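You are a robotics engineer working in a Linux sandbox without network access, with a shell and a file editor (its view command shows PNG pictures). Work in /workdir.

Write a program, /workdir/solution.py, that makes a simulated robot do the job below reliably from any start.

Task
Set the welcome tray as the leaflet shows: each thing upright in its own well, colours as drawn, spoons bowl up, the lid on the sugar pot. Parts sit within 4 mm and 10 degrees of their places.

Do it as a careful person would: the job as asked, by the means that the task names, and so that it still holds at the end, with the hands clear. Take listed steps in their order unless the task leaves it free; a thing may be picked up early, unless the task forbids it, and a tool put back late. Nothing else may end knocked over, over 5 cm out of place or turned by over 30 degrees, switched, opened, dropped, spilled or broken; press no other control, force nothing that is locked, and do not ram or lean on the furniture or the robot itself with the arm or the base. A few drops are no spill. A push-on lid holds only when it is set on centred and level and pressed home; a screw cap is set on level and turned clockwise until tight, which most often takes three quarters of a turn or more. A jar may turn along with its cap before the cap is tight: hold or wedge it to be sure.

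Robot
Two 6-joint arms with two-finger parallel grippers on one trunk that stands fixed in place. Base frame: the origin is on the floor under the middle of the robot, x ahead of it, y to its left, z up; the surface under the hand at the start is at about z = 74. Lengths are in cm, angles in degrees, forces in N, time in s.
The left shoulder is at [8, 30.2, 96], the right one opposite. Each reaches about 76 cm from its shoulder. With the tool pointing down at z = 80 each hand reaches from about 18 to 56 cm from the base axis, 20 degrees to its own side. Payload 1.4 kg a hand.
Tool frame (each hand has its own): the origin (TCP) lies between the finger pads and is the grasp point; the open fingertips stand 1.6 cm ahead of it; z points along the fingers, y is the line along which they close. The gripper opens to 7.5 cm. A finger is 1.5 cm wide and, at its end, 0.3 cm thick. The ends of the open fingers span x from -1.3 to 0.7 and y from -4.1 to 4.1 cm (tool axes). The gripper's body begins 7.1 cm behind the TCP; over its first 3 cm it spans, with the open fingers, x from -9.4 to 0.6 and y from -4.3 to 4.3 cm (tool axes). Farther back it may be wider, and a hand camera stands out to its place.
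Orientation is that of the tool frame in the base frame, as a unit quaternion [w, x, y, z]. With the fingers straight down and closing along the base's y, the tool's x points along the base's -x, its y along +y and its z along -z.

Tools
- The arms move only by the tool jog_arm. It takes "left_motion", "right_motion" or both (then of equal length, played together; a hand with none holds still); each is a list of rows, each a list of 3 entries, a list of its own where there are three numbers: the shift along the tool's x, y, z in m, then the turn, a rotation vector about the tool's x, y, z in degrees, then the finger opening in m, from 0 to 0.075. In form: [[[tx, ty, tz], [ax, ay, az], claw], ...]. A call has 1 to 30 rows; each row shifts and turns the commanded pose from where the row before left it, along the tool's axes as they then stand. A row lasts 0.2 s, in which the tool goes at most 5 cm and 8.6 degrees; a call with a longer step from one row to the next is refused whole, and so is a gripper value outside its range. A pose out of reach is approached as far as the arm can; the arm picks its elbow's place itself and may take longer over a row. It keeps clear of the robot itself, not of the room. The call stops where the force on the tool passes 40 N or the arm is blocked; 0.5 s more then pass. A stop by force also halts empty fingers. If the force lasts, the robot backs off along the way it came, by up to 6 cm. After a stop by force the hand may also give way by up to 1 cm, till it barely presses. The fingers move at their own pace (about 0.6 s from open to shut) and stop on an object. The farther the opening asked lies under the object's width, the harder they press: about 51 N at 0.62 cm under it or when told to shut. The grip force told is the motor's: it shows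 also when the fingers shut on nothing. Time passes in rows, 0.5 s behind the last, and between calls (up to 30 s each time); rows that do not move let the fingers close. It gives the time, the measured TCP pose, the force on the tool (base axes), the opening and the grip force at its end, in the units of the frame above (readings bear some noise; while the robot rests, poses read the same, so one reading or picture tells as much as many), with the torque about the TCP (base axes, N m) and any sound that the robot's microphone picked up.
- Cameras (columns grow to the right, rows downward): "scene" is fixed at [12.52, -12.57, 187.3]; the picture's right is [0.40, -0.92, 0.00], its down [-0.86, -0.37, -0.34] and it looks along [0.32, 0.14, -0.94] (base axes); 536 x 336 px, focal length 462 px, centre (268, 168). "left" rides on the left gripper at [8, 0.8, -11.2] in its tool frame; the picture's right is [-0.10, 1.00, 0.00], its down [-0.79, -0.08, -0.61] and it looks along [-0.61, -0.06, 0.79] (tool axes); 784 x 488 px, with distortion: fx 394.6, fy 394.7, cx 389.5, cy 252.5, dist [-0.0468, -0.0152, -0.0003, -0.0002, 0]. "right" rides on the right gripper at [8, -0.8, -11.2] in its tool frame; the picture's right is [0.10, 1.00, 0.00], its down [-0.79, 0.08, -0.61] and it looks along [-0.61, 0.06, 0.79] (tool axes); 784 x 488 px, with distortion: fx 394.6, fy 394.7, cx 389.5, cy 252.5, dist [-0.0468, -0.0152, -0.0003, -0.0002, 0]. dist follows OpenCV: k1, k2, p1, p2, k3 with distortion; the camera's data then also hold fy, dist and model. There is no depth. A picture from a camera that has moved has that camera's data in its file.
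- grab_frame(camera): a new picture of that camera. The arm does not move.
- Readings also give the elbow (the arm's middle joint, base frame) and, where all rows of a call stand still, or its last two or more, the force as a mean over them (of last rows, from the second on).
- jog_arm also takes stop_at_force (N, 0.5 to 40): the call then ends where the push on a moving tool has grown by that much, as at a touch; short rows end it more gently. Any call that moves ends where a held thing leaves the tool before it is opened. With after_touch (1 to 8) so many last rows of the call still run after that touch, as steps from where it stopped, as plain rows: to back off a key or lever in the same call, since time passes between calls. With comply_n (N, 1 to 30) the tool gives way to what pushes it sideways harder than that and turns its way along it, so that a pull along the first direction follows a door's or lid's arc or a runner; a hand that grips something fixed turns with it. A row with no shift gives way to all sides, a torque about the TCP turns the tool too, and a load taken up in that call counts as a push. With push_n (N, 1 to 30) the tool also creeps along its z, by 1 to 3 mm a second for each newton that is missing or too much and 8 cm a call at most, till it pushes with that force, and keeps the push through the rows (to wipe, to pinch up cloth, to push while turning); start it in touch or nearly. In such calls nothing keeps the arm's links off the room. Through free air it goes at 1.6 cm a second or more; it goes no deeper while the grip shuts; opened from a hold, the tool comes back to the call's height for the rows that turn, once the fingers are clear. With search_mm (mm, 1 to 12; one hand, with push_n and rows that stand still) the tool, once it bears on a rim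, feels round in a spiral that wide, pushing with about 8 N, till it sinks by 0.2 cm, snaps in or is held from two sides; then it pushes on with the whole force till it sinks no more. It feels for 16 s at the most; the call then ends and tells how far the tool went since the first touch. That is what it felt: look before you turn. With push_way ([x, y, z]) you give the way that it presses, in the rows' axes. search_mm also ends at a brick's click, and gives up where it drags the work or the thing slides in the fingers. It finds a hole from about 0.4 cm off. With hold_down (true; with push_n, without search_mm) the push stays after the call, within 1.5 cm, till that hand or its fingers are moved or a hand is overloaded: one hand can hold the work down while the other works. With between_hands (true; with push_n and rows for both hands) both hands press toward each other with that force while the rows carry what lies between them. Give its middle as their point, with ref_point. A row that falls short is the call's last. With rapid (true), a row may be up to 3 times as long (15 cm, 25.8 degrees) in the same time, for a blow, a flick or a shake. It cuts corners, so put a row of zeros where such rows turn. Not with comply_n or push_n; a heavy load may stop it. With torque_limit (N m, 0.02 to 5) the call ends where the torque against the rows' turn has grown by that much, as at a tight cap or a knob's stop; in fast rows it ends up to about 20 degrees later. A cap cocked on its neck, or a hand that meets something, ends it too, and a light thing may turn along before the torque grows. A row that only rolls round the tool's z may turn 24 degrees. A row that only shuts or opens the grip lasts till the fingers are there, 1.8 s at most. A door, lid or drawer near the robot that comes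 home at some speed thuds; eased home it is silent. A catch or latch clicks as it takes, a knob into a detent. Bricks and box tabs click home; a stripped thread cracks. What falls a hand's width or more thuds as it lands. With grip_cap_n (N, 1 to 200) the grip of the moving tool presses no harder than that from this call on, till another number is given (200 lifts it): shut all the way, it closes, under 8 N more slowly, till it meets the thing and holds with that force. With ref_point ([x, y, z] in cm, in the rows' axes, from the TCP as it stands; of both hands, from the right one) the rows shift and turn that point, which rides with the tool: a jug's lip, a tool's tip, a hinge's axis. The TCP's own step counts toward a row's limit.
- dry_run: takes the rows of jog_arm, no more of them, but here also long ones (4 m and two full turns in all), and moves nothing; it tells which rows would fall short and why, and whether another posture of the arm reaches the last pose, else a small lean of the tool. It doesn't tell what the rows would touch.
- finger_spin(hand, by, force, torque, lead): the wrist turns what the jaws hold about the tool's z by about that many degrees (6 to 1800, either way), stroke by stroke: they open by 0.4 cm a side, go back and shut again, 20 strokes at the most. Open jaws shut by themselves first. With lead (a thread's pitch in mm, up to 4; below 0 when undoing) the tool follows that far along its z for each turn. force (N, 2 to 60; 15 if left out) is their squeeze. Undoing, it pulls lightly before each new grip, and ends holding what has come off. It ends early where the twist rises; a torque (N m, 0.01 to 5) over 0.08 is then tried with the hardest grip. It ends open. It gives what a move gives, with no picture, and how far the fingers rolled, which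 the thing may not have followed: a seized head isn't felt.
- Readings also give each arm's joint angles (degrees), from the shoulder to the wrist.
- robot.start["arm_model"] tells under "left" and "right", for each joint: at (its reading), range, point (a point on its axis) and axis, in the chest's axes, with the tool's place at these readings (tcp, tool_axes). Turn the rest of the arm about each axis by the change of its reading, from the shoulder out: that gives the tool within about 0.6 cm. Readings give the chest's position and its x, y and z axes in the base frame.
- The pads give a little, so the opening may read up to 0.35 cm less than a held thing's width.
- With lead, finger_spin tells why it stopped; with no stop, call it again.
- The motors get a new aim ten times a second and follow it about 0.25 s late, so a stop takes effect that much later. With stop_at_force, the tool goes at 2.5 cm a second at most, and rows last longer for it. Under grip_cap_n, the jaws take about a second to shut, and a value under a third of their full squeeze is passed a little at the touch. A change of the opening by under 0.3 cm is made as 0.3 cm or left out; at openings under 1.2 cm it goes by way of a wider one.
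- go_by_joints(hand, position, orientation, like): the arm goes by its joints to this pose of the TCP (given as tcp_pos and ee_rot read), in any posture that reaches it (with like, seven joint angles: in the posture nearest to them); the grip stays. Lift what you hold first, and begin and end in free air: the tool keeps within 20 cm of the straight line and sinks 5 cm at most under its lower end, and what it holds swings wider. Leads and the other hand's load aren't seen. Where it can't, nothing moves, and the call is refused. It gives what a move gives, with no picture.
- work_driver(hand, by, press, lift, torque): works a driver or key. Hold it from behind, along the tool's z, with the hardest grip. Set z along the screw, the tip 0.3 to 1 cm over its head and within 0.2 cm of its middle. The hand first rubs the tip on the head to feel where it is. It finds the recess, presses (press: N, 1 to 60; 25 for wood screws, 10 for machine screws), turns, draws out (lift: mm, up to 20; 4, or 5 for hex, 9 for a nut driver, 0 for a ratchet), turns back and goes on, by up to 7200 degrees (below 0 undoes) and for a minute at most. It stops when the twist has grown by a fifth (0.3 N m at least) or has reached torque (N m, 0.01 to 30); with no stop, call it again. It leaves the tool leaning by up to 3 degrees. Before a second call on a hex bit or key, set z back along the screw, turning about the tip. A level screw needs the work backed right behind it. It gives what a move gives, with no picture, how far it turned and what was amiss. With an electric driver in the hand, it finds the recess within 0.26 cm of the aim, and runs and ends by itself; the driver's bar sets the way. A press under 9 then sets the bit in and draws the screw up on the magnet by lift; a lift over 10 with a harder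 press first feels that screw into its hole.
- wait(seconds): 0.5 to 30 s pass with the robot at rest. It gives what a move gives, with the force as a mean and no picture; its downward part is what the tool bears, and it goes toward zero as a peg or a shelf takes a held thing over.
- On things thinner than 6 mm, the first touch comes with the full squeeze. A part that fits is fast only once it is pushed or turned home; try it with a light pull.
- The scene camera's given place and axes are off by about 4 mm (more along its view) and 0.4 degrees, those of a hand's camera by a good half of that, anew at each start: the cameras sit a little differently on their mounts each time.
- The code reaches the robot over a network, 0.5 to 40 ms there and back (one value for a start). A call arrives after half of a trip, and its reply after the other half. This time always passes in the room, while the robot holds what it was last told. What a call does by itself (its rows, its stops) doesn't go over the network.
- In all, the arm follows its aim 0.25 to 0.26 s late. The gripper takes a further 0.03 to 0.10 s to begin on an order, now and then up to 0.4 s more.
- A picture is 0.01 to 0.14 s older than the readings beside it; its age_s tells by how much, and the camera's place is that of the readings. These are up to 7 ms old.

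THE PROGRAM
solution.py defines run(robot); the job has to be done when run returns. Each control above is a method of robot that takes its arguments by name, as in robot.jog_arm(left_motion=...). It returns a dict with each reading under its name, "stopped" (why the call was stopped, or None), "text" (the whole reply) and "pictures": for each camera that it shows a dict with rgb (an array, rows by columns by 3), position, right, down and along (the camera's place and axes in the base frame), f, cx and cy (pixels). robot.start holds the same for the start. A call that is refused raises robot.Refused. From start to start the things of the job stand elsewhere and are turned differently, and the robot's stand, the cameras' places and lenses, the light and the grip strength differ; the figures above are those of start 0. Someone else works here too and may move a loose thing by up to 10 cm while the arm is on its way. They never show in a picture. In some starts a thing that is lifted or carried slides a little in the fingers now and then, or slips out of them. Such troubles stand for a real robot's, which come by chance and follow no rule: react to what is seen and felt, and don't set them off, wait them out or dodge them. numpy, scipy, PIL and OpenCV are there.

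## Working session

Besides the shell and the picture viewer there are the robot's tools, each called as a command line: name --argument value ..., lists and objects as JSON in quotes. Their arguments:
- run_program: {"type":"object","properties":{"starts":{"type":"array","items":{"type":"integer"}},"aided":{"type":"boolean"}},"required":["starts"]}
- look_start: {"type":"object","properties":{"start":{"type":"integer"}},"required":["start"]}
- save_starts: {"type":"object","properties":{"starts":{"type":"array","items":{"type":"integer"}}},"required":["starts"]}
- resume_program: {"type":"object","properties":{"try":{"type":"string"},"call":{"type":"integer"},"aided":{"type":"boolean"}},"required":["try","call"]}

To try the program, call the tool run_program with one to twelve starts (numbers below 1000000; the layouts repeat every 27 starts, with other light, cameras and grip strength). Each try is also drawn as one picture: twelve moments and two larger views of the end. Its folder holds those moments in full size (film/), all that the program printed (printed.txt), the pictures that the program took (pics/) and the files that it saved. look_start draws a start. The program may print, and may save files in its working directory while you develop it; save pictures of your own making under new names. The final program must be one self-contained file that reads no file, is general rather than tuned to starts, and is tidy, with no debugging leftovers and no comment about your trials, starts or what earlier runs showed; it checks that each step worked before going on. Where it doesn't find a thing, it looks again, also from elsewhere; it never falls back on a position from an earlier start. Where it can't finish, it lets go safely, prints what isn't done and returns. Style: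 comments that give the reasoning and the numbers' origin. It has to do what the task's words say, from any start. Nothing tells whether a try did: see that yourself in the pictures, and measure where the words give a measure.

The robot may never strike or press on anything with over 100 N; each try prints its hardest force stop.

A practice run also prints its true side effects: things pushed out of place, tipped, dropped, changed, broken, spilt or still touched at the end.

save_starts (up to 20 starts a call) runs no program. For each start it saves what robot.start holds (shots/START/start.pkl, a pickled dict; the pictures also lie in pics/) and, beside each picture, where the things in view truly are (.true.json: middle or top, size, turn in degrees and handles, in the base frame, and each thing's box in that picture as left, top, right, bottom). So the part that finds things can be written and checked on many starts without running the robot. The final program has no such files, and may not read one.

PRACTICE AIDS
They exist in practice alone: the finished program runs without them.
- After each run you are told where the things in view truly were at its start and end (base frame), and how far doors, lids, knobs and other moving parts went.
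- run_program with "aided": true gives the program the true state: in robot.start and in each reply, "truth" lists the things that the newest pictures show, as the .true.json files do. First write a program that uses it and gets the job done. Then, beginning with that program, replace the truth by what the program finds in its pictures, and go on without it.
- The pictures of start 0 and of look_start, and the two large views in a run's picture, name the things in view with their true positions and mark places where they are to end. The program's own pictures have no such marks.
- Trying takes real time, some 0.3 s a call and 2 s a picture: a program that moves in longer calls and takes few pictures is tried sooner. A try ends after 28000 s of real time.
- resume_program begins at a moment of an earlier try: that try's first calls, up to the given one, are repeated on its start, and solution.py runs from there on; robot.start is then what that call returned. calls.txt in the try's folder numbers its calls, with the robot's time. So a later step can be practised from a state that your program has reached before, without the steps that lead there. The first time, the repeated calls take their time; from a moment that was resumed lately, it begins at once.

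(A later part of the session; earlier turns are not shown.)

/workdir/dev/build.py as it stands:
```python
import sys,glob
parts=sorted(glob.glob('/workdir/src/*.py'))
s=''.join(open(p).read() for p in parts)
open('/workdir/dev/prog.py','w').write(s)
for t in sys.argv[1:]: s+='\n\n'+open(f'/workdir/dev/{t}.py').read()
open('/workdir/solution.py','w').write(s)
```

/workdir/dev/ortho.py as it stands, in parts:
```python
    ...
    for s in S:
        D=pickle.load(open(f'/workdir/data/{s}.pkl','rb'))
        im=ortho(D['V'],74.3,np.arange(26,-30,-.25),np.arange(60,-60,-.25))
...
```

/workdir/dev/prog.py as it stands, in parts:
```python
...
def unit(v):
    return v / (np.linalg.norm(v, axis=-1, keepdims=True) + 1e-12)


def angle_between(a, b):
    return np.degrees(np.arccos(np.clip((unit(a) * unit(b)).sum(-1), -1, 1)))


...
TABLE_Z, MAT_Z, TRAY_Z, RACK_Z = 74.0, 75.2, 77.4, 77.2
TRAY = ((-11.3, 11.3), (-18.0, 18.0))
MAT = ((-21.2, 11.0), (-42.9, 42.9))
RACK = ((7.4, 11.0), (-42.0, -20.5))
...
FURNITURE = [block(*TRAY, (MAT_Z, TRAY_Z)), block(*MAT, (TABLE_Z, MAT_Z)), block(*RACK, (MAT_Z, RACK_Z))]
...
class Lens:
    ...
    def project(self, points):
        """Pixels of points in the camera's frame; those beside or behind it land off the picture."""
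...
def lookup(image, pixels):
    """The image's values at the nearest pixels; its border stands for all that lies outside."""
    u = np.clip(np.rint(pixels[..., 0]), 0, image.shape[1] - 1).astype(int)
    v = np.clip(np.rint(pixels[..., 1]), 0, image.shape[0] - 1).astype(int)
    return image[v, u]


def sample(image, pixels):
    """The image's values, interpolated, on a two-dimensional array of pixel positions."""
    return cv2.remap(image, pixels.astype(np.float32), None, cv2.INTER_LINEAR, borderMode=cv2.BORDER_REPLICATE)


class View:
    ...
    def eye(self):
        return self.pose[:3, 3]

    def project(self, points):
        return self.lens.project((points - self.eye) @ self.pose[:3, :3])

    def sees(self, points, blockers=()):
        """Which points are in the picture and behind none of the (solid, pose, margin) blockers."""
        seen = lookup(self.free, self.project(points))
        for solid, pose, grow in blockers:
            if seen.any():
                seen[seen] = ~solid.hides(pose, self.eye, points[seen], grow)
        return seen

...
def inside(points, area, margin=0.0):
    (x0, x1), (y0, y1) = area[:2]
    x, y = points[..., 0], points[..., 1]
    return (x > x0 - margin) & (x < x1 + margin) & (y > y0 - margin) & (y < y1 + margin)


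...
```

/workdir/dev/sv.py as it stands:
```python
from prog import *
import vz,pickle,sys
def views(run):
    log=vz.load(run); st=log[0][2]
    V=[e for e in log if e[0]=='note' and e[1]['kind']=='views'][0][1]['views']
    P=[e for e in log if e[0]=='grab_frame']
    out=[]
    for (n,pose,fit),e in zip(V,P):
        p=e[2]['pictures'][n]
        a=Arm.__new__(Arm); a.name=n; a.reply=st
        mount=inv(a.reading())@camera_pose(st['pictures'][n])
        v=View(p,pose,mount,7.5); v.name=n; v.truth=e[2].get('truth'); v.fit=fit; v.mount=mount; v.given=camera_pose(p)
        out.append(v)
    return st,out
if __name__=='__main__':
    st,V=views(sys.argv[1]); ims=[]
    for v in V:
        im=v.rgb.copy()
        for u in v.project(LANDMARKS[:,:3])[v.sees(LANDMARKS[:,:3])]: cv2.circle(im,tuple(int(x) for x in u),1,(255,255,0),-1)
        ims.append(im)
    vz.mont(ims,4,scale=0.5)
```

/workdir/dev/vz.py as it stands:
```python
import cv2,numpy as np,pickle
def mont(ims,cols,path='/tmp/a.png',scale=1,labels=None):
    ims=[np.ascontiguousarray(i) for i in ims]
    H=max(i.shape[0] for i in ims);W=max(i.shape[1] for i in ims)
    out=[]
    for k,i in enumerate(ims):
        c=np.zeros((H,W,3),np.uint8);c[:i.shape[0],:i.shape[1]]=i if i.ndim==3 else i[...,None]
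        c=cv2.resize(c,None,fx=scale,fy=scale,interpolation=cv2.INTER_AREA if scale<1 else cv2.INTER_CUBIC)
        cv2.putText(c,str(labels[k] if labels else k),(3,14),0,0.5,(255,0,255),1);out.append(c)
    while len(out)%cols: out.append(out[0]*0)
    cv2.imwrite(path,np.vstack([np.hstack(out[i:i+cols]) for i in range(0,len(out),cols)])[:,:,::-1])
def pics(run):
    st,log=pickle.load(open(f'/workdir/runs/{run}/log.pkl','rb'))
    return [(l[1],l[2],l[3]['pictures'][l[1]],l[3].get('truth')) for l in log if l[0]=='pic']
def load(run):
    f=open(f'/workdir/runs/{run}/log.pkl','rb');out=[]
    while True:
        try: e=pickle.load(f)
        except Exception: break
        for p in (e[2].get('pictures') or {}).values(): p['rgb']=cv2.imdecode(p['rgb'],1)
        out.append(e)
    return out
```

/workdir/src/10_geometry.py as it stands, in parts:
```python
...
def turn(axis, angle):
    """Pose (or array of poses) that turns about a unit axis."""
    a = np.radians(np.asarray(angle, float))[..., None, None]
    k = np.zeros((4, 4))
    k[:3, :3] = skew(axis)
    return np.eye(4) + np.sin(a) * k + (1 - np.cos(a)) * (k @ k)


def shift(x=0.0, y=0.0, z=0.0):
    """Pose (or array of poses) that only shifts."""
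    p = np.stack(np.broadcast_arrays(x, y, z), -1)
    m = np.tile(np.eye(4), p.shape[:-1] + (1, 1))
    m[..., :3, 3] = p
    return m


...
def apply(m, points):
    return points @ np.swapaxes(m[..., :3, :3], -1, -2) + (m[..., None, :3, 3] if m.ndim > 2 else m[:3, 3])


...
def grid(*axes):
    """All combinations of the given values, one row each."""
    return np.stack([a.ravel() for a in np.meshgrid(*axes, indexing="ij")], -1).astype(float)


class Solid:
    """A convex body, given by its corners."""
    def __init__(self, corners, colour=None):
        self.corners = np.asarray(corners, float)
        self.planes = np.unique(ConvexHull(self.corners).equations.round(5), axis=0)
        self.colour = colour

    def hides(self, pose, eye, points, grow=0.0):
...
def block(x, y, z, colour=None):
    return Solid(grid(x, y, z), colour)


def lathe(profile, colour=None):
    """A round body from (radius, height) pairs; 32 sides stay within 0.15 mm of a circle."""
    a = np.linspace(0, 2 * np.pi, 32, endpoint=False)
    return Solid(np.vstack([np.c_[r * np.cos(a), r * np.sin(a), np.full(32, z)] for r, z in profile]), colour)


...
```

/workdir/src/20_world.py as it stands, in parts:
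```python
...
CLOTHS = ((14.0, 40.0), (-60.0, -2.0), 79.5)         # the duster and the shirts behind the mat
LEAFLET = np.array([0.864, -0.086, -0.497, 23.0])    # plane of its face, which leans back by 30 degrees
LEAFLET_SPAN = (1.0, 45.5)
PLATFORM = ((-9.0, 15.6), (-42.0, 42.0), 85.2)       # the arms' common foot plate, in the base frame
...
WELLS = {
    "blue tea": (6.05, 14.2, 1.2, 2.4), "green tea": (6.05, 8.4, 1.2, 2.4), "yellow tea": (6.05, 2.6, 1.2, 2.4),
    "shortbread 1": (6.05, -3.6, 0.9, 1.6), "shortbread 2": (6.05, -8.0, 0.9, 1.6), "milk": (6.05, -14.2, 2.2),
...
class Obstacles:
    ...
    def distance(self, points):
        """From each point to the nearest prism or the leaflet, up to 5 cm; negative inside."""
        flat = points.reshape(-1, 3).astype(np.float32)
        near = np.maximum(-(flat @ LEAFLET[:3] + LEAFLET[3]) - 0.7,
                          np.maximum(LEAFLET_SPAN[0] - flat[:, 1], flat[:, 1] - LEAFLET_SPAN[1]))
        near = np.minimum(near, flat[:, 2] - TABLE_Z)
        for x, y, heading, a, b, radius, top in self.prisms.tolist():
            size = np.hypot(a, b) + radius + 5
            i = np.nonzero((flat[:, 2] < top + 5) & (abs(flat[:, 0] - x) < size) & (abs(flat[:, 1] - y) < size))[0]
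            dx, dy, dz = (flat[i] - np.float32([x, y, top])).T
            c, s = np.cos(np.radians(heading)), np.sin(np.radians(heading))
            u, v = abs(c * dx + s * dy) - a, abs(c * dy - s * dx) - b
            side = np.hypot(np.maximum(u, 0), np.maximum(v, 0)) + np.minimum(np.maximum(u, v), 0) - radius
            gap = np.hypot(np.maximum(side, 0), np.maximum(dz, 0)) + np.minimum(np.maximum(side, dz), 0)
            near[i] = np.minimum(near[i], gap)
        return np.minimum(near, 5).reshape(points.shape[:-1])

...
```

View /tmp/a.png

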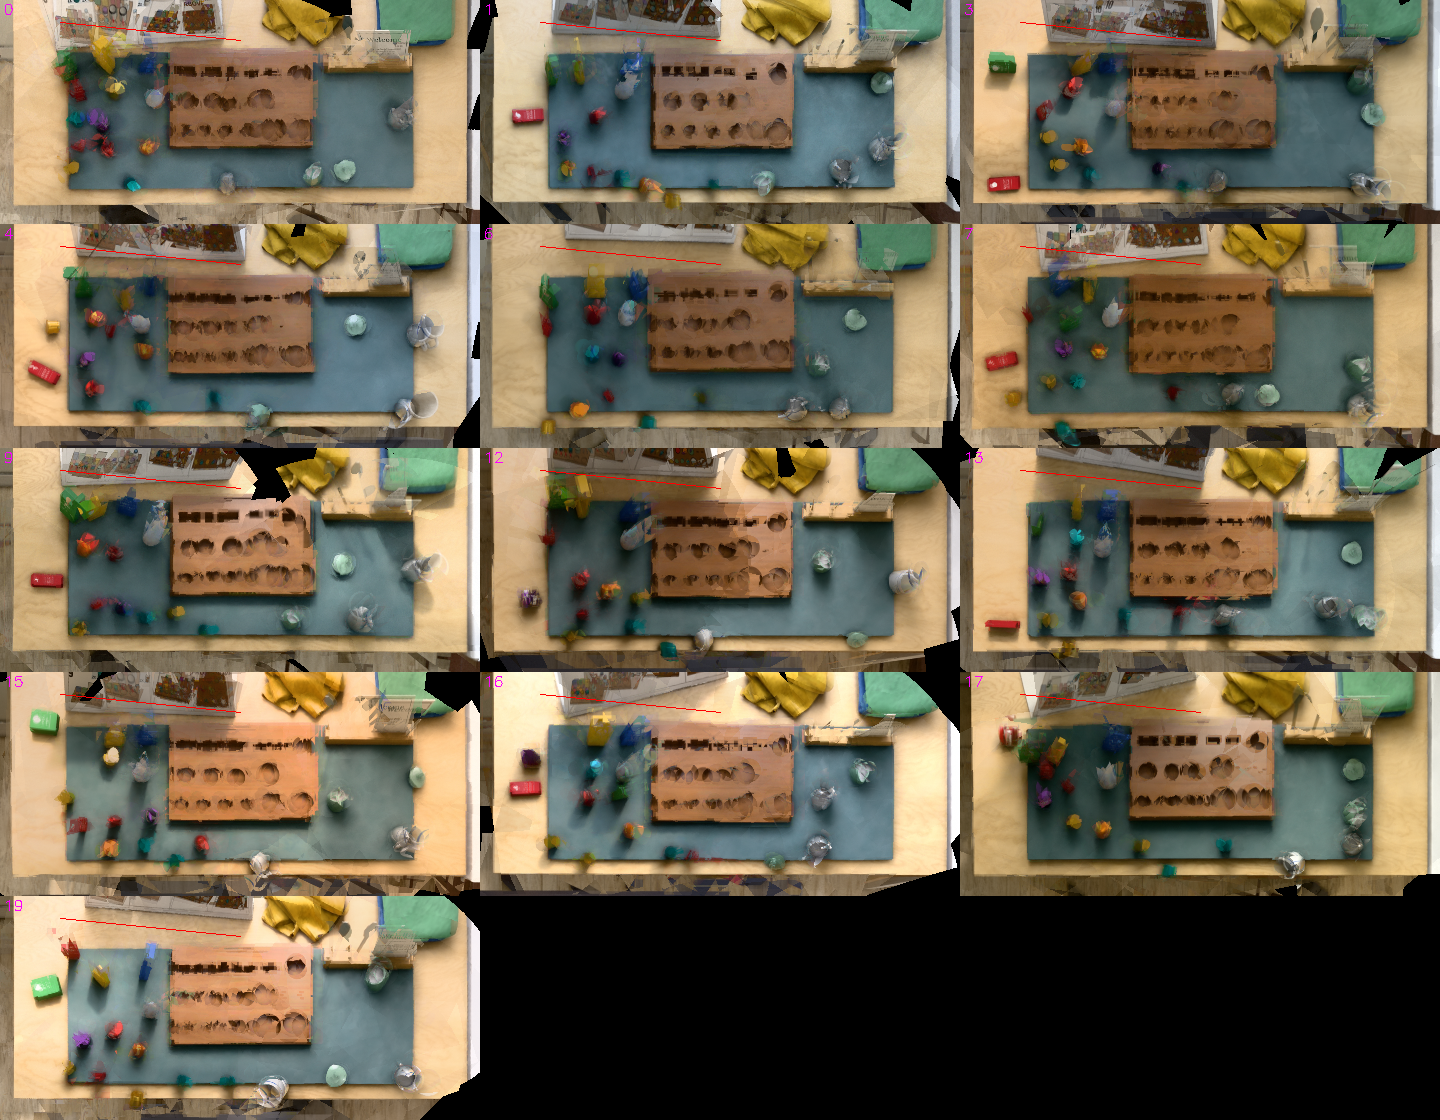

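```bash
cd /workdir; python - <<'EOF'
p='src/20_world.py';s=open(p).read()
s=s.replace("""LEAFLET = np.array([0.864, -0.086, -0.497, 23.0])    # plane of its face, which leans back by 30 degrees
LEAFLET_SPAN = (1.0, 45.5)""","""LEAFLET = np.array([0.866, 0.0, -0.5, 25.3])         # it leans back by 30 degrees and stands behind this plane
LEAFLET_SPAN = (-3.0, 48.0)""").replace("+ LEAFLET[3]) - 0.7,","+ LEAFLET[3]),")
open(p,'w').write(s)
EOF
cd dev; python build.py; cat > crops.py <<'EOF'
from sv import *
S=[0,1,3,4,6,7,9,12,13,15,16,17,19]
def data(s): return pickle.load(open(f'/workdir/data/{s}.pkl','rb'))
def crop(v,p,r,n=200):
    d=unit(p-v.eye);a=unit(np.cross(d,Z));b=np.cross(d,a);t=np.linspace(-r,r,n)
    P=p+t[None,:,None]*a+t[:,None,None]*b
    return sample(v.rgb,v.project(P)),v.sees(P[::20,::20].reshape(-1,3)).mean()
if __name__=='__main__':
    C={}
    for s in S:
        D=data(s)
        extra={0:[('pot',(-18.5,-18,77.2)),('lid',(-17,-26,76.5))],4:[('lid',(.7,-28.8,76.5))],9:[('lid',(-3.3,-25.8,76.5)),('pot',(-16.5,-13,77.2))],19:[('lid',(-19,-24,76.5))]}.get(s,[])
        for t in D['T']+[dict(name=n,p=np.array(p),size=[5.2],tilt=0) for n,p in extra]:
            for v in D['V']:
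                im,f=crop(v,t['p'],max(t['size'])*.68)
                el=angle_between(v.eye-t['p'],Z)
                if f>.97: C.setdefault(t['name'].replace('green tea','blue tea').replace('yellow tea','blue tea').replace('purple','red').replace('orange','red').replace('teal','gold')+(' L' if t['tilt']>60 else ''),[]).append((np.linalg.norm(v.eye-t['p'])*(1 if t['tilt']>60 else 1.6 if el<38 else 1),im))
    ims=[]
    for k in sorted(C):
        print(k,end='; ');ims+=[im for _,im in sorted(C[k],key=lambda e:e[0])[:3]]
    vz.mont(ims,9,scale=.85)
EOF
python crops.py
```

```text
blue rimmed cup; blue tea carton; blue tea carton L; coffee spoon; gold coffee capsule; gold coffee capsule L; green sugar pot; lid; mini red jam jar; mini red jam jar L; pot; shortbread packet; shortbread packet L; small milk bottle; sugar pot lid; 
```

View /tmp/a.png

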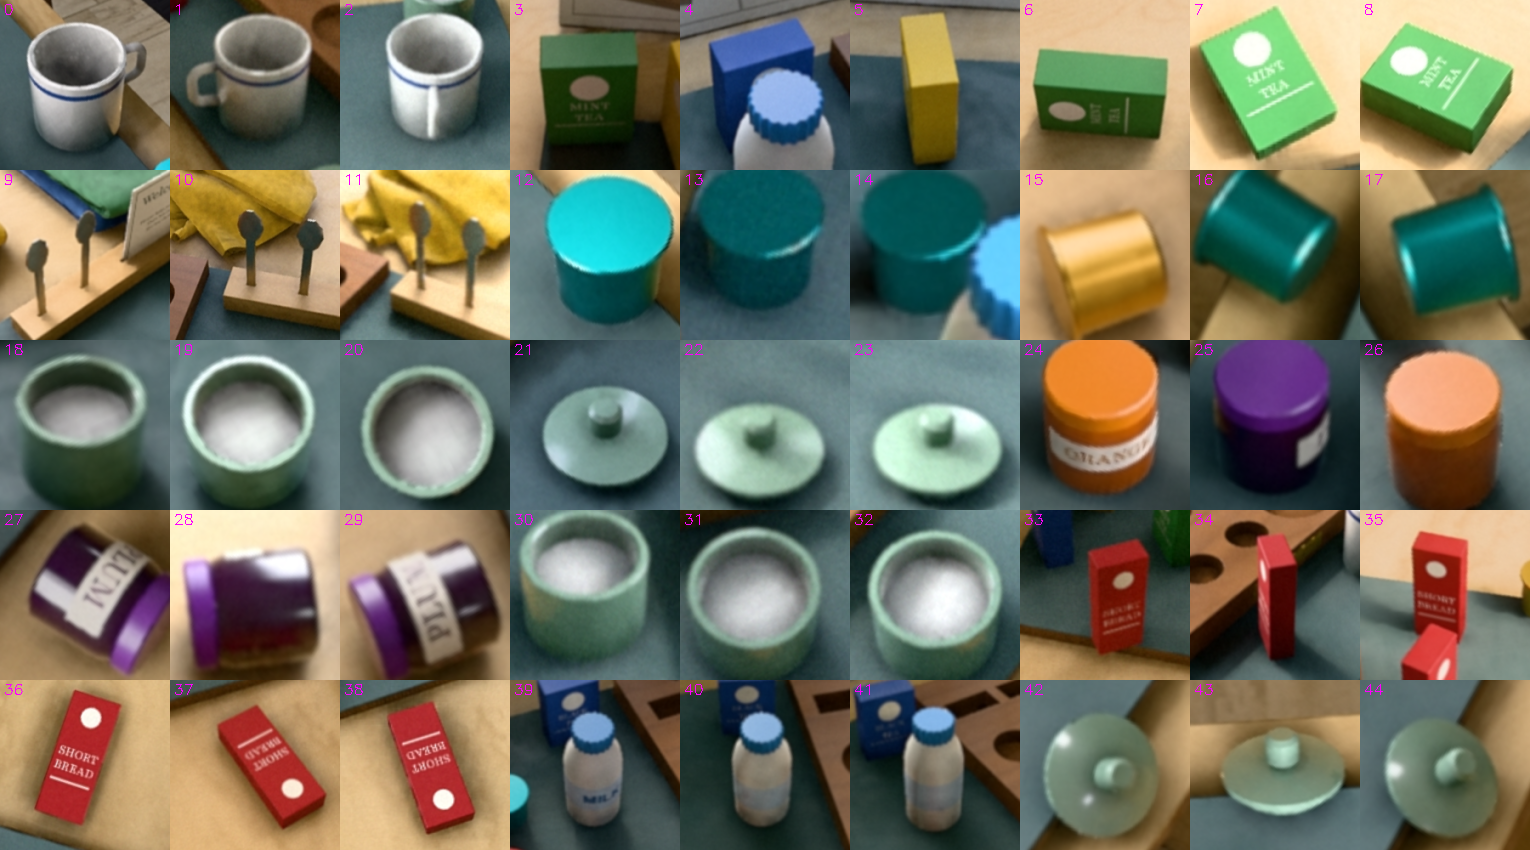

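```bash
cd /workdir; cat > src/25_kinds.py <<'EOF'


# --------------------------------------------------------------------------- the sorts of things

class Kind:
    """The shape and colours of one sort of thing.  Its origin is under its middle, x is its front."""

    def __init__(self, solids, marks=(), rests=(), symmetry=0):
        """`marks` are (colour, test of points) pairs, `rests` the ways to lie beside standing upright.

        `symmetry` is how often it looks the same in a full turn about its z; 0 stands for round.
        """
        self.solids, self.rests, self.symmetry = solids, [np.eye(4), *rests], symmetry
        self.hull = Solid(np.vstack([s.corners for s in solids]))
        self.height = self.hull.corners[:, 2].max()
        self.middle = np.array([0, 0, self.height / 2])
        self.size = np.linalg.norm(self.hull.corners - self.middle, axis=1).max()
        points, areas, colours = [], [], []
        for solid in solids:
            p, a = solid.skin(0.35)
            bare = np.all([(p @ s.planes[:, :3].T + s.planes[:, 3]).max(1) > 0.01 for s in solids if s is not solid]
                          + [np.ones(len(p), bool)], 0)
            points.append(p[bare])
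            areas.append(a[bare])
            colours += [solid.colour] * bare.sum()
        self.points, self.areas = np.vstack(points), np.vstack(areas)
        self.colours = np.array([COLOURS.index(c) for c in colours])
        for colour, test in marks:
            self.colours[test(*self.points.T)] = COLOURS.index(colour)
        order = np.random.default_rng(0).permutation(len(self.points))
        self.points, self.areas, self.colours = self.points[order], self.areas[order], self.colours[order]


COLOURS = ["blue", "green", "yellow", "red", "orange", "purple", "gold", "teal", "white", "sky", "celadon", "steel",
           "red jam", "orange jam", "purple jam", "paper", "mat", "table", "tray", "dark"]
ON_FACE, ON_SIDE, ON_HEAD = turn(Y, 90), turn(X, 90), turn(X, 180)


def carton(depth, width, height, colour, dot_z, dot_radius):
    """The white dot on both faces tells the top from the bottom."""
    dot = ("white", lambda x, y, z: np.hypot(y, z - dot_z) < dot_radius)
    return Kind([block((-depth / 2, depth / 2), (-width / 2, width / 2), (0, height), colour)], [dot],
                [ON_FACE, ON_SIDE, ON_HEAD], 2)


def jar(colour):
    return Kind([lathe([(1.8, 0), (1.97, 0.2), (1.97, 3.3), (1.8, 3.5)], colour + " jam"),
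                 lathe([(2.0, 3.5), (2.0, 4.3), (1.9, 4.4)], colour)], rests=[ON_FACE, ON_HEAD])


def capsule(colour):
    return Kind([lathe([(1.25, 0), (1.42, 0.17), (1.55, 2.8)], colour), lathe([(1.8, 2.8), (1.8, 3.0)], colour)],
                rests=[turn(Y, 82), ON_HEAD])


def oval(half_x, half_y, low, high, colour):
    a, b = np.radians(grid(np.arange(0, 360, 30), np.arange(-90, 91, 22.5))).T
    return Solid(np.c_[half_x * np.cos(b) * np.cos(a), half_y * np.cos(b) * np.sin(a),
                       (low + high + (high - low) * np.sin(b)) / 2], colour)


KINDS = {
    **{colour + " tea": carton(2.2, 4.6, 6.4, colour, 4.95, 0.85) for colour in ("blue", "green", "yellow")},
    "shortbread": carton(1.6, 3.0, 7.6, "red", 6.35, 0.58),
    "milk": Kind([lathe([(1.9, 0), (2.1, 0.25), (2.1, 5.9), (1.8, 6.9), (1.3, 7.6)], "white"),
                  lathe([(1.5, 7.9), (1.5, 9.1), (1.4, 9.2)], "sky")], rests=[ON_FACE]),
    "card": Kind([block((-0.05, 0.05), (-4.5, 4.5), (0, 10.5), "paper")], rests=[ON_FACE], symmetry=2),
    **{colour + " jam": jar(colour) for colour in ("red", "orange", "purple")},
    "pot": Kind([lathe([(2.4, 0), (2.6, 0.2), (2.6, 3.9), (2.5, 4.0)], "celadon")],
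                [("white", lambda x, y, z: (z > 3.9) & (np.hypot(x, y) < 1.7))], [ON_FACE]),
    "lid": Kind([lathe([(2.05, 0), (2.05, 0.7)], "celadon"), lathe([(2.6, 0.7), (2.6, 1.0), (0.7, 1.45)], "celadon"),
                 lathe([(0.65, 1.45), (0.65, 2.55), (0.5, 2.7)], "celadon")], rests=[turn(Y, 140)]),
    "spoon": Kind([block((-0.1, 0.1), (-0.4, 0.4), (0, 7.6), "steel"), oval(0.25, 1.1, 7.3, 10.7, "steel")],
                  rests=[ON_FACE], symmetry=2),
    **{colour + " capsule": capsule(colour) for colour in ("gold", "teal")},
    "cup": Kind([lathe([(2.6, 0), (2.8, 0.25), (2.85, 5.7), (2.75, 5.8)], "white"),
                 block((2.85, 4.6), (-0.28, 0.28), (4.25, 4.8), "white"), block((4.4, 4.95), (-0.28, 0.28), (1.9, 4.5), "white"),
                 block((2.85, 4.6), (-0.28, 0.28), (1.6, 2.15), "white")],
                rests=[turn(X, 90) @ turn(Z, a) for a in (-35, 90, 215)] + [ON_HEAD], symmetry=1),
}
EOF
python - <<'EOF'
p='/workdir/src/10_geometry.py';s=open(p).read()
s=s.replace('''        self.planes = np.unique(ConvexHull(self.corners).equations.round(5), axis=0)
        self.colour = colour
''','''        self.hull = ConvexHull(self.corners)
        self.planes = np.unique(self.hull.equations.round(5), axis=0)
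        self.colour = colour

    def skin(self, pitch):
        """Points spread evenly over the surface, each with its outward normal times its area."""
        a, b, c = np.moveaxis(self.corners[self.hull.simplices], 1, 0)
        area = np.cumsum(np.linalg.norm(np.cross(b - a, c - a), axis=1)) / 2
        count = int(area[-1] / pitch ** 2) + 1
        k = np.searchsorted(area, (np.arange(count) + 0.5) / count * area[-1])
        u, v = (np.arange(count)[:, None] * [0.7549, 0.5698] % 1).T[..., None]      # a low-discrepancy sequence
        u, v = np.where(u + v > 1, [1 - u, 1 - v], [u, v])
        return a[k] + u * (b - a)[k] + v * (c - a)[k], self.hull.equations[k, :3] * area[-1] / count
''')
open(p,'w').write(s)
EOF
cd dev; python build.py; cat > tr.py <<'EOF'
from crops import *
NAME={'blue tea carton':'blue tea','green tea carton':'green tea','yellow tea carton':'yellow tea','shortbread packet':'shortbread','small milk bottle':'milk','mini red jam jar':'red jam','mini orange jam jar':'orange jam','mini purple jam jar':'purple jam','gold coffee capsule':'gold capsule','teal coffee capsule':'teal capsule','blue rimmed cup':'cup','coffee spoon':'spoon','green sugar pot':'pot','sugar pot lid':'lid','welcome card':'card'}
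def upright_pose(t):
    k=NAME[t['name']];K=KINDS[k]
    return shift(*t['p'])@turn(Z,t['yaw']+(0 if k=='cup' else 90))@shift(0,0,-K.height/2)
EOF
cat > c1.py <<'EOF'
from tr import *
rng=np.random.default_rng(0);R=[]
bgp={'mat':grid(np.arange(-20.,10,1.5),np.arange(-42.,42,1.5),[MAT_Z]),'table':grid(np.arange(-24.,12,1.5),np.arange(-54.,55,1.5),[TABLE_Z]),'tray':grid(np.arange(-10.8,11,1.),np.arange(-17.5,18,1.),[TRAY_Z])}
bgp['mat']=bgp['mat'][~inside(bgp['mat'],TRAY,1)&~inside(bgp['mat'],RACK,1)];bgp['table']=bgp['table'][~inside(bgp['table'],MAT,1)]
G=[]
for s in S:
    D=data(s);th=[(NAME[t['name']],upright_pose(t),t) for t in D['T']]
    for k,v in enumerate(D['V']):
        bl=[(KINDS[n].hull,P,0.3 if t['tilt']<3 else 1.5) for n,P,t in th];fur=[(f,np.eye(4),-.1) for f in FURNITURE]
        med={}
        for n,p in bgp.items():
            p=p[v.sees(p,fur+bl)&(np.linalg.norm(p-v.eye,axis=1)<50)];c=lookup(v.rgb,v.project(p))
            med[n]=np.median(c,0) if len(c)>20 else np.full(3,np.nan)
            R+=[(s,k,COLOURS.index(n),*x) for x in c[rng.permutation(len(c))[:100]]]
        G.append((s,k,*med['mat'],*med['table'],*med['tray']))
        for j,(n,P,t) in enumerate(th):
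            if t['tilt']>3 or np.linalg.norm(P[:3,3]-v.eye)>45: continue
            K=KINDS[n];p=apply(P,K.points[:300]);a=K.areas[:300]@P[:3,:3].T;cs=(unit(a)*unit(v.eye-p)).sum(1)
            ok=v.sees(p,fur+bl[:j]+bl[j+1:])&(cs>rng.random(len(p)))&(cs>.3)
            u=v.project(p);hull=cv2.convexHull(v.project(apply(P,K.solids[0 if n!='lid' else 1].corners if n in('cup','lid') else K.hull.corners)).astype(np.float32))
            ok[ok]=[cv2.pointPolygonTest(hull,tuple(x),True)>4 for x in u[ok]]
            R+=[(s,k,c,*x) for c,x in zip(K.colours[:300][ok],lookup(v.rgb,u[ok]))]
R=np.array(R,float);G=np.array(G);np.savez('/workdir/data/col.npz',R=R,G=G)
np.set_printoptions(precision=0,suppress=True,linewidth=200)
for s in S[:7]:
    for h in (0,11):
        g=G[(G[:,0]==s)&(G[:,1]>=h)&(G[:,1]<h+11)][:,2:];print(s,h,np.nanmedian(g,0),np.nanstd(g,0)[[1,4,7]])
EOF
OMP_NUM_THREADS=1 python c1.py 2>&1 | tail -20
```

```text
0 0 [ 86. 108. 112. 215. 182. 136. 139.  96.  61.] [ 9. 11.  8.]
0 11 [ 74.  91.  93. 216. 182. 135. 136.  94.  70.] [11. 17.  9.]
1 0 [ 85. 113. 123. 196. 178. 141. 139. 103.  84.] [14. 20. 15.]
1 11 [ 69.  99. 112. 211. 194. 157. 139. 107.  82.] [ 6. 11. 13.]
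3 0 [ 66.  90.  95. 188. 165. 126. 119.  82.  50.] [12. 24.  7.]
3 11 [ 68.  88.  89. 223. 186. 134. 138.  94.  58.] [ 3. 14. 11.]
4 0 [ 78. 105. 116. 207. 182. 141. 136.  96.  66.] [13. 17. 11.]
4 11 [ 68.  87.  88. 230. 187. 139. 147. 100.  68.] [12. 17.  8.]
6 0 [ 67.  91.  94. 199. 170. 128. 118.  80.  52.] [10. 20.  8.]
6 11 [ 54.  77.  81. 189. 163. 120. 123.  89.  60.] [7. 8. 8.]
7 0 [ 76.  94.  90. 197. 163. 112. 128.  83.  41.] [14. 40.  9.]
7 11 [ 58.  74.  68. 184. 146.  96. 122.  76.  35.] [ 7. 12.  4.]
9 0 [ 95. 118. 120. 199. 169. 123. 176. 124.  81.] [18. 35. 15.]
9 11 [ 60.  80.  81. 197. 168. 121. 159. 109.  72.] [6. 9. 8.]
```

```bash
cd /workdir/dev; cat > c2.py <<'EOF'
from prog import *
d=np.load('/workdir/data/col.npz');R,G=d['R'],d['G']
F=np.zeros((len(R),3));F0=F.copy()
L=np.log(R[:,3:]+8)
for s in np.unique(G[:,0]):
    for h in (0,11):
        g=G[(G[:,0]==s)&(G[:,1]>=h)&(G[:,1]<h+11)];m=np.nanmedian(g[:,2:5],0)
        i=(R[:,0]==s)&(R[:,1]>=h)&(R[:,1]<h+11)
        F[i]=L[i]-np.log(m+8)+np.log(np.array([70,92,95])+8)
pal=dict(zip(COLOURS,[(0,0,255),(0,200,0),(255,255,0),(255,0,0),(255,128,0),(170,0,255),(160,130,0),(0,200,200),(255,255,255),(100,180,255),(150,230,170),(120,120,120),(140,0,0),(160,70,0),(90,0,120),(255,200,255),(50,90,100),(230,190,140),(140,90,60),(0,0,0)]))
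ims=[]
for ax in (0,1):
    im=np.full((750,750,3),30,np.uint8)
    a=F[:,0]-F[:,2];b=F[:,1]-(F[:,0]+F[:,2])/2;l=F.mean(1)
    x=(375+a*140).astype(int).clip(0,749);y=((375-b*230) if ax==0 else (750-(l-2.5)*240)).astype(int).clip(0,749)
    o=np.random.permutation(len(F));im[y[o],x[o]]=np.array([pal[c] for c in COLOURS])[R[o,2].astype(int)]
    ims.append(im)
import vz;vz.mont(ims,2)
for k,c in enumerate(COLOURS):
    i=R[:,2]==k
    if i.any(): print(c,i.sum(),(np.exp(np.median(F[i],0))-8).round(),np.percentile(F[i].mean(1)-np.median(F[i].mean(1)),[5,95]).round(2))
EOF
python c2.py
```

```text
blue 1992 [ 39.  68. 115.] [-1.08  0.54]
green 1463 [ 66. 129.  76.] [-1.33  0.4 ]
yellow 1770 [168. 147.  37.] [-1.04  0.4 ]
red 5401 [163.  53.  50.] [-1.25  0.73]
orange 2956 [225. 140.  52.] [-0.65  0.42]
purple 2308 [122.  66. 159.] [-0.78  0.32]
gold 4984 [146. 114.  31.] [-0.98  0.72]
teal 6289 [ 2. 92. 96.] [-0.59  1.13]
white 6002 [103. 110. 110.] [-0.92  0.59]
sky 1099 [ 86. 158. 208.] [-1.11  0.47]
celadon 153 [102. 117. 111.] [-0.88  0.45]
steel 856 [75. 67. 48.] [-0.32  0.82]
red jam 902 [84. 19. 14.] [-0.75  1.29]
orange jam 825 [122.  69.  12.] [-0.66  1.05]
purple jam 670 [40. 18. 47.] [-0.91  1.21]
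mat 26377 [69. 91. 93.] [-0.93  0.3 ]
table 16421 [192. 168. 127.] [-0.48  0.31]
tray 18931 [132.  94.  62.] [-1.51  0.38]
```

View /tmp/a.png

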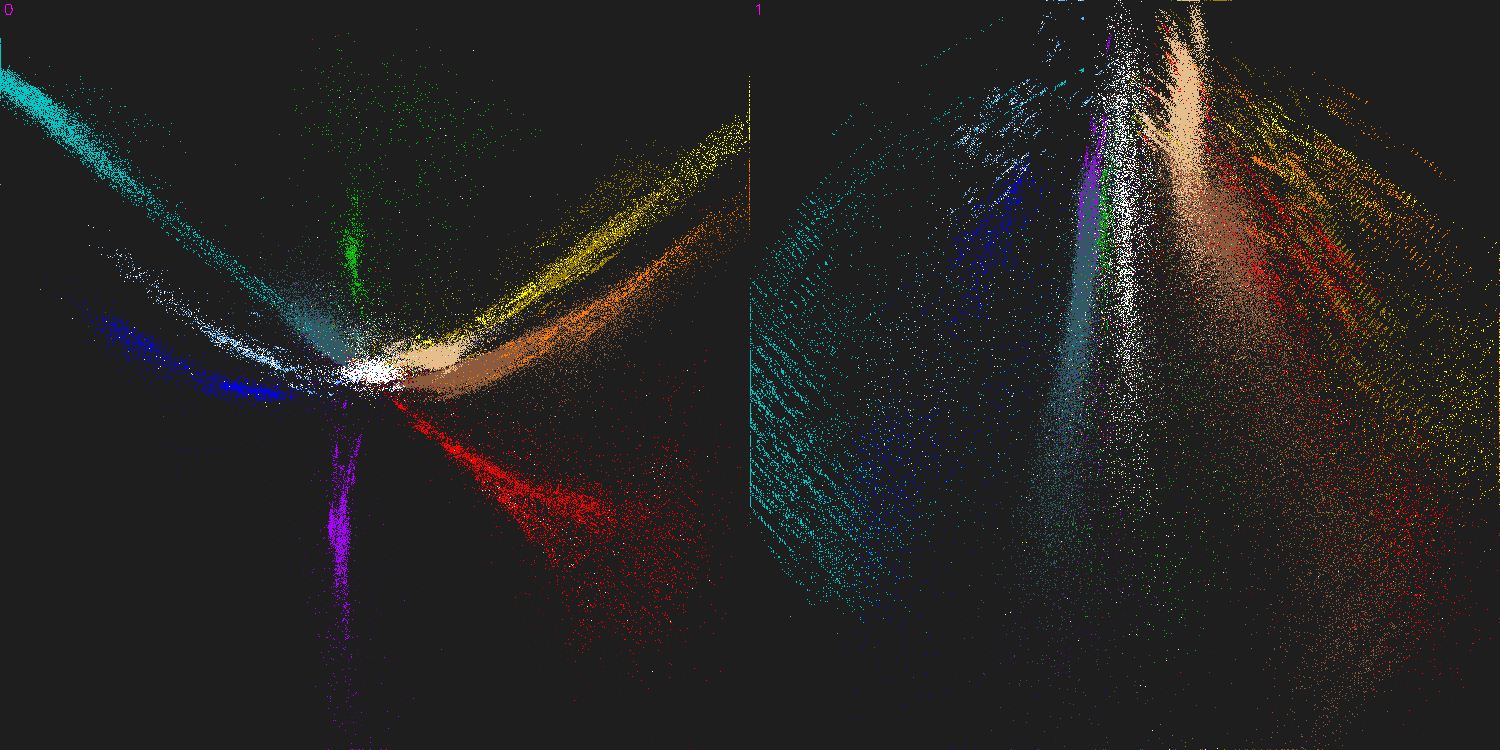

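```bash
cd /workdir/dev; cat > c3.py <<'EOF'
from prog import *
np.set_printoptions(precision=3,suppress=True,linewidth=200)
d=np.load('/workdir/data/col.npz');G=d['G']
L=np.log(G[:,2:]+8).reshape(-1,3,3)
f=np.stack([L[...,0]-L[...,2],L[...,1]-(L[...,0]+L[...,2])/2,L.mean(-1)],-1)
cam=G[:,0]*2+(G[:,1]>=11)
M=np.array([np.nanmedian(f[cam==c],0) for c in np.unique(cam)])
W=np.vstack([f[cam==c]-m for c,m in zip(np.unique(cam),M)])
print('between',M.std(0),'within',np.nanstd(W,0),sep='\n')
print('between, mat-table',(M[:,0]-M[:,1]).std(0),'mat-tray',(M[:,0]-M[:,2]).std(0),'within',np.nanstd(W[:,0]-W[:,1],0),np.nanstd(W[:,0]-W[:,2],0))
print(np.exp(np.nanmedian(L,0))-8)
EOF
python c3.py
```

```text
between
[[0.088 0.026 0.193]
 [0.076 0.017 0.093]
 [0.141 0.036 0.198]]
within
[[0.029 0.017 0.13 ]
 [0.051 0.012 0.121]
 [0.119 0.03  0.126]]
between, mat-table [0.065 0.017 0.142] mat-tray [0.119 0.031 0.13 ] within [0.061 0.018 0.15 ] [0.127 0.03  0.121]
[[ 74.     97.     99.   ]
 [208.499 176.25  128.25 ]
 [143.    100.     69.   ]]
```

```bash
cd /workdir; cat > dev/c4.py <<'EOF'
import numpy as np,sys
from prog import COLOURS
d=np.load('/workdir/data/col.npz');R,G=d['R'],d['G']
F=np.log(R[:,3:]+8)
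for s in np.unique(G[:,0]):
    for h in (0,11):
        g=G[(G[:,0]==s)&(G[:,1]>=h)&(G[:,1]<h+11)];m=np.nanmedian(g[:,2:5],0)
        i=(R[:,0]==s)&(R[:,1]>=h)&(R[:,1]<h+11)
        F[i]+=-np.log(m+8)+np.log(np.array([72,94,96])+8)
for k,c in enumerate(COLOURS):
    f=F[R[:,2]==k]
    if len(f):
        f=f[np.argsort(f.mean(1))];n=len(f)
        print(f'    "{c}": "'+' '.join('%02x%02x%02x'%tuple((np.exp(np.median(f[int(a*n):int(b*n)],0))-8).round().clip(0,255).astype(int)) for a,b in((.02,.1),(.15,.35),(.4,.6),(.65,.85),(.9,.98)))+'",')
EOF
cd dev; python c4.py
```

```text
    "blue": "031636 09244f 28457b 4061a9 5977bd",
    "green": "0b3107 204d18 43854d 559761 74a67a",
    "yellow": "5d4902 7e5e05 c9a523 e2b646 fed253",
    "red": "550705 7a1b17 b53632 cf4a48 ec8b8c",
    "orange": "9d560d c27628 f38e30 f29745 ffbd72",
    "purple": "3e1c51 733a95 7d43a0 8c4fb2 9f73bc",
    "gold": "393204 6d570e 97741d cc9d31 f7d06c",
    "teal": "003030 004848 026666 088c91 29e2f1",
    "white": "252d2a 494f4c 6d706d 959a9a cacac6",
    "sky": "0f3b53 3e7bb1 54a1e5 74b5f5 c4e2ff",
    "celadon": "1f372a 384738 68776f 849b92 a7b6af",
    "steel": "2e3224 393c2d 494430 735f3a b19c75",
    "red jam": "300202 470607 5f140c 643c38 8c766c",
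    "orange jam": "422002 6a3405 8f4a0a 8c683a c0a58a",
    "purple jam": "07050f 12061a 2b0f31 5d435a 895ea7",
    "mat": "162725 344849 475d5f 546b6d 647d7f",
    "table": "836f4a a9966d c6ac80 e8c491 ffe6ae",
    "tray": "291402 674526 88603e 9b7150 b0886c",
```

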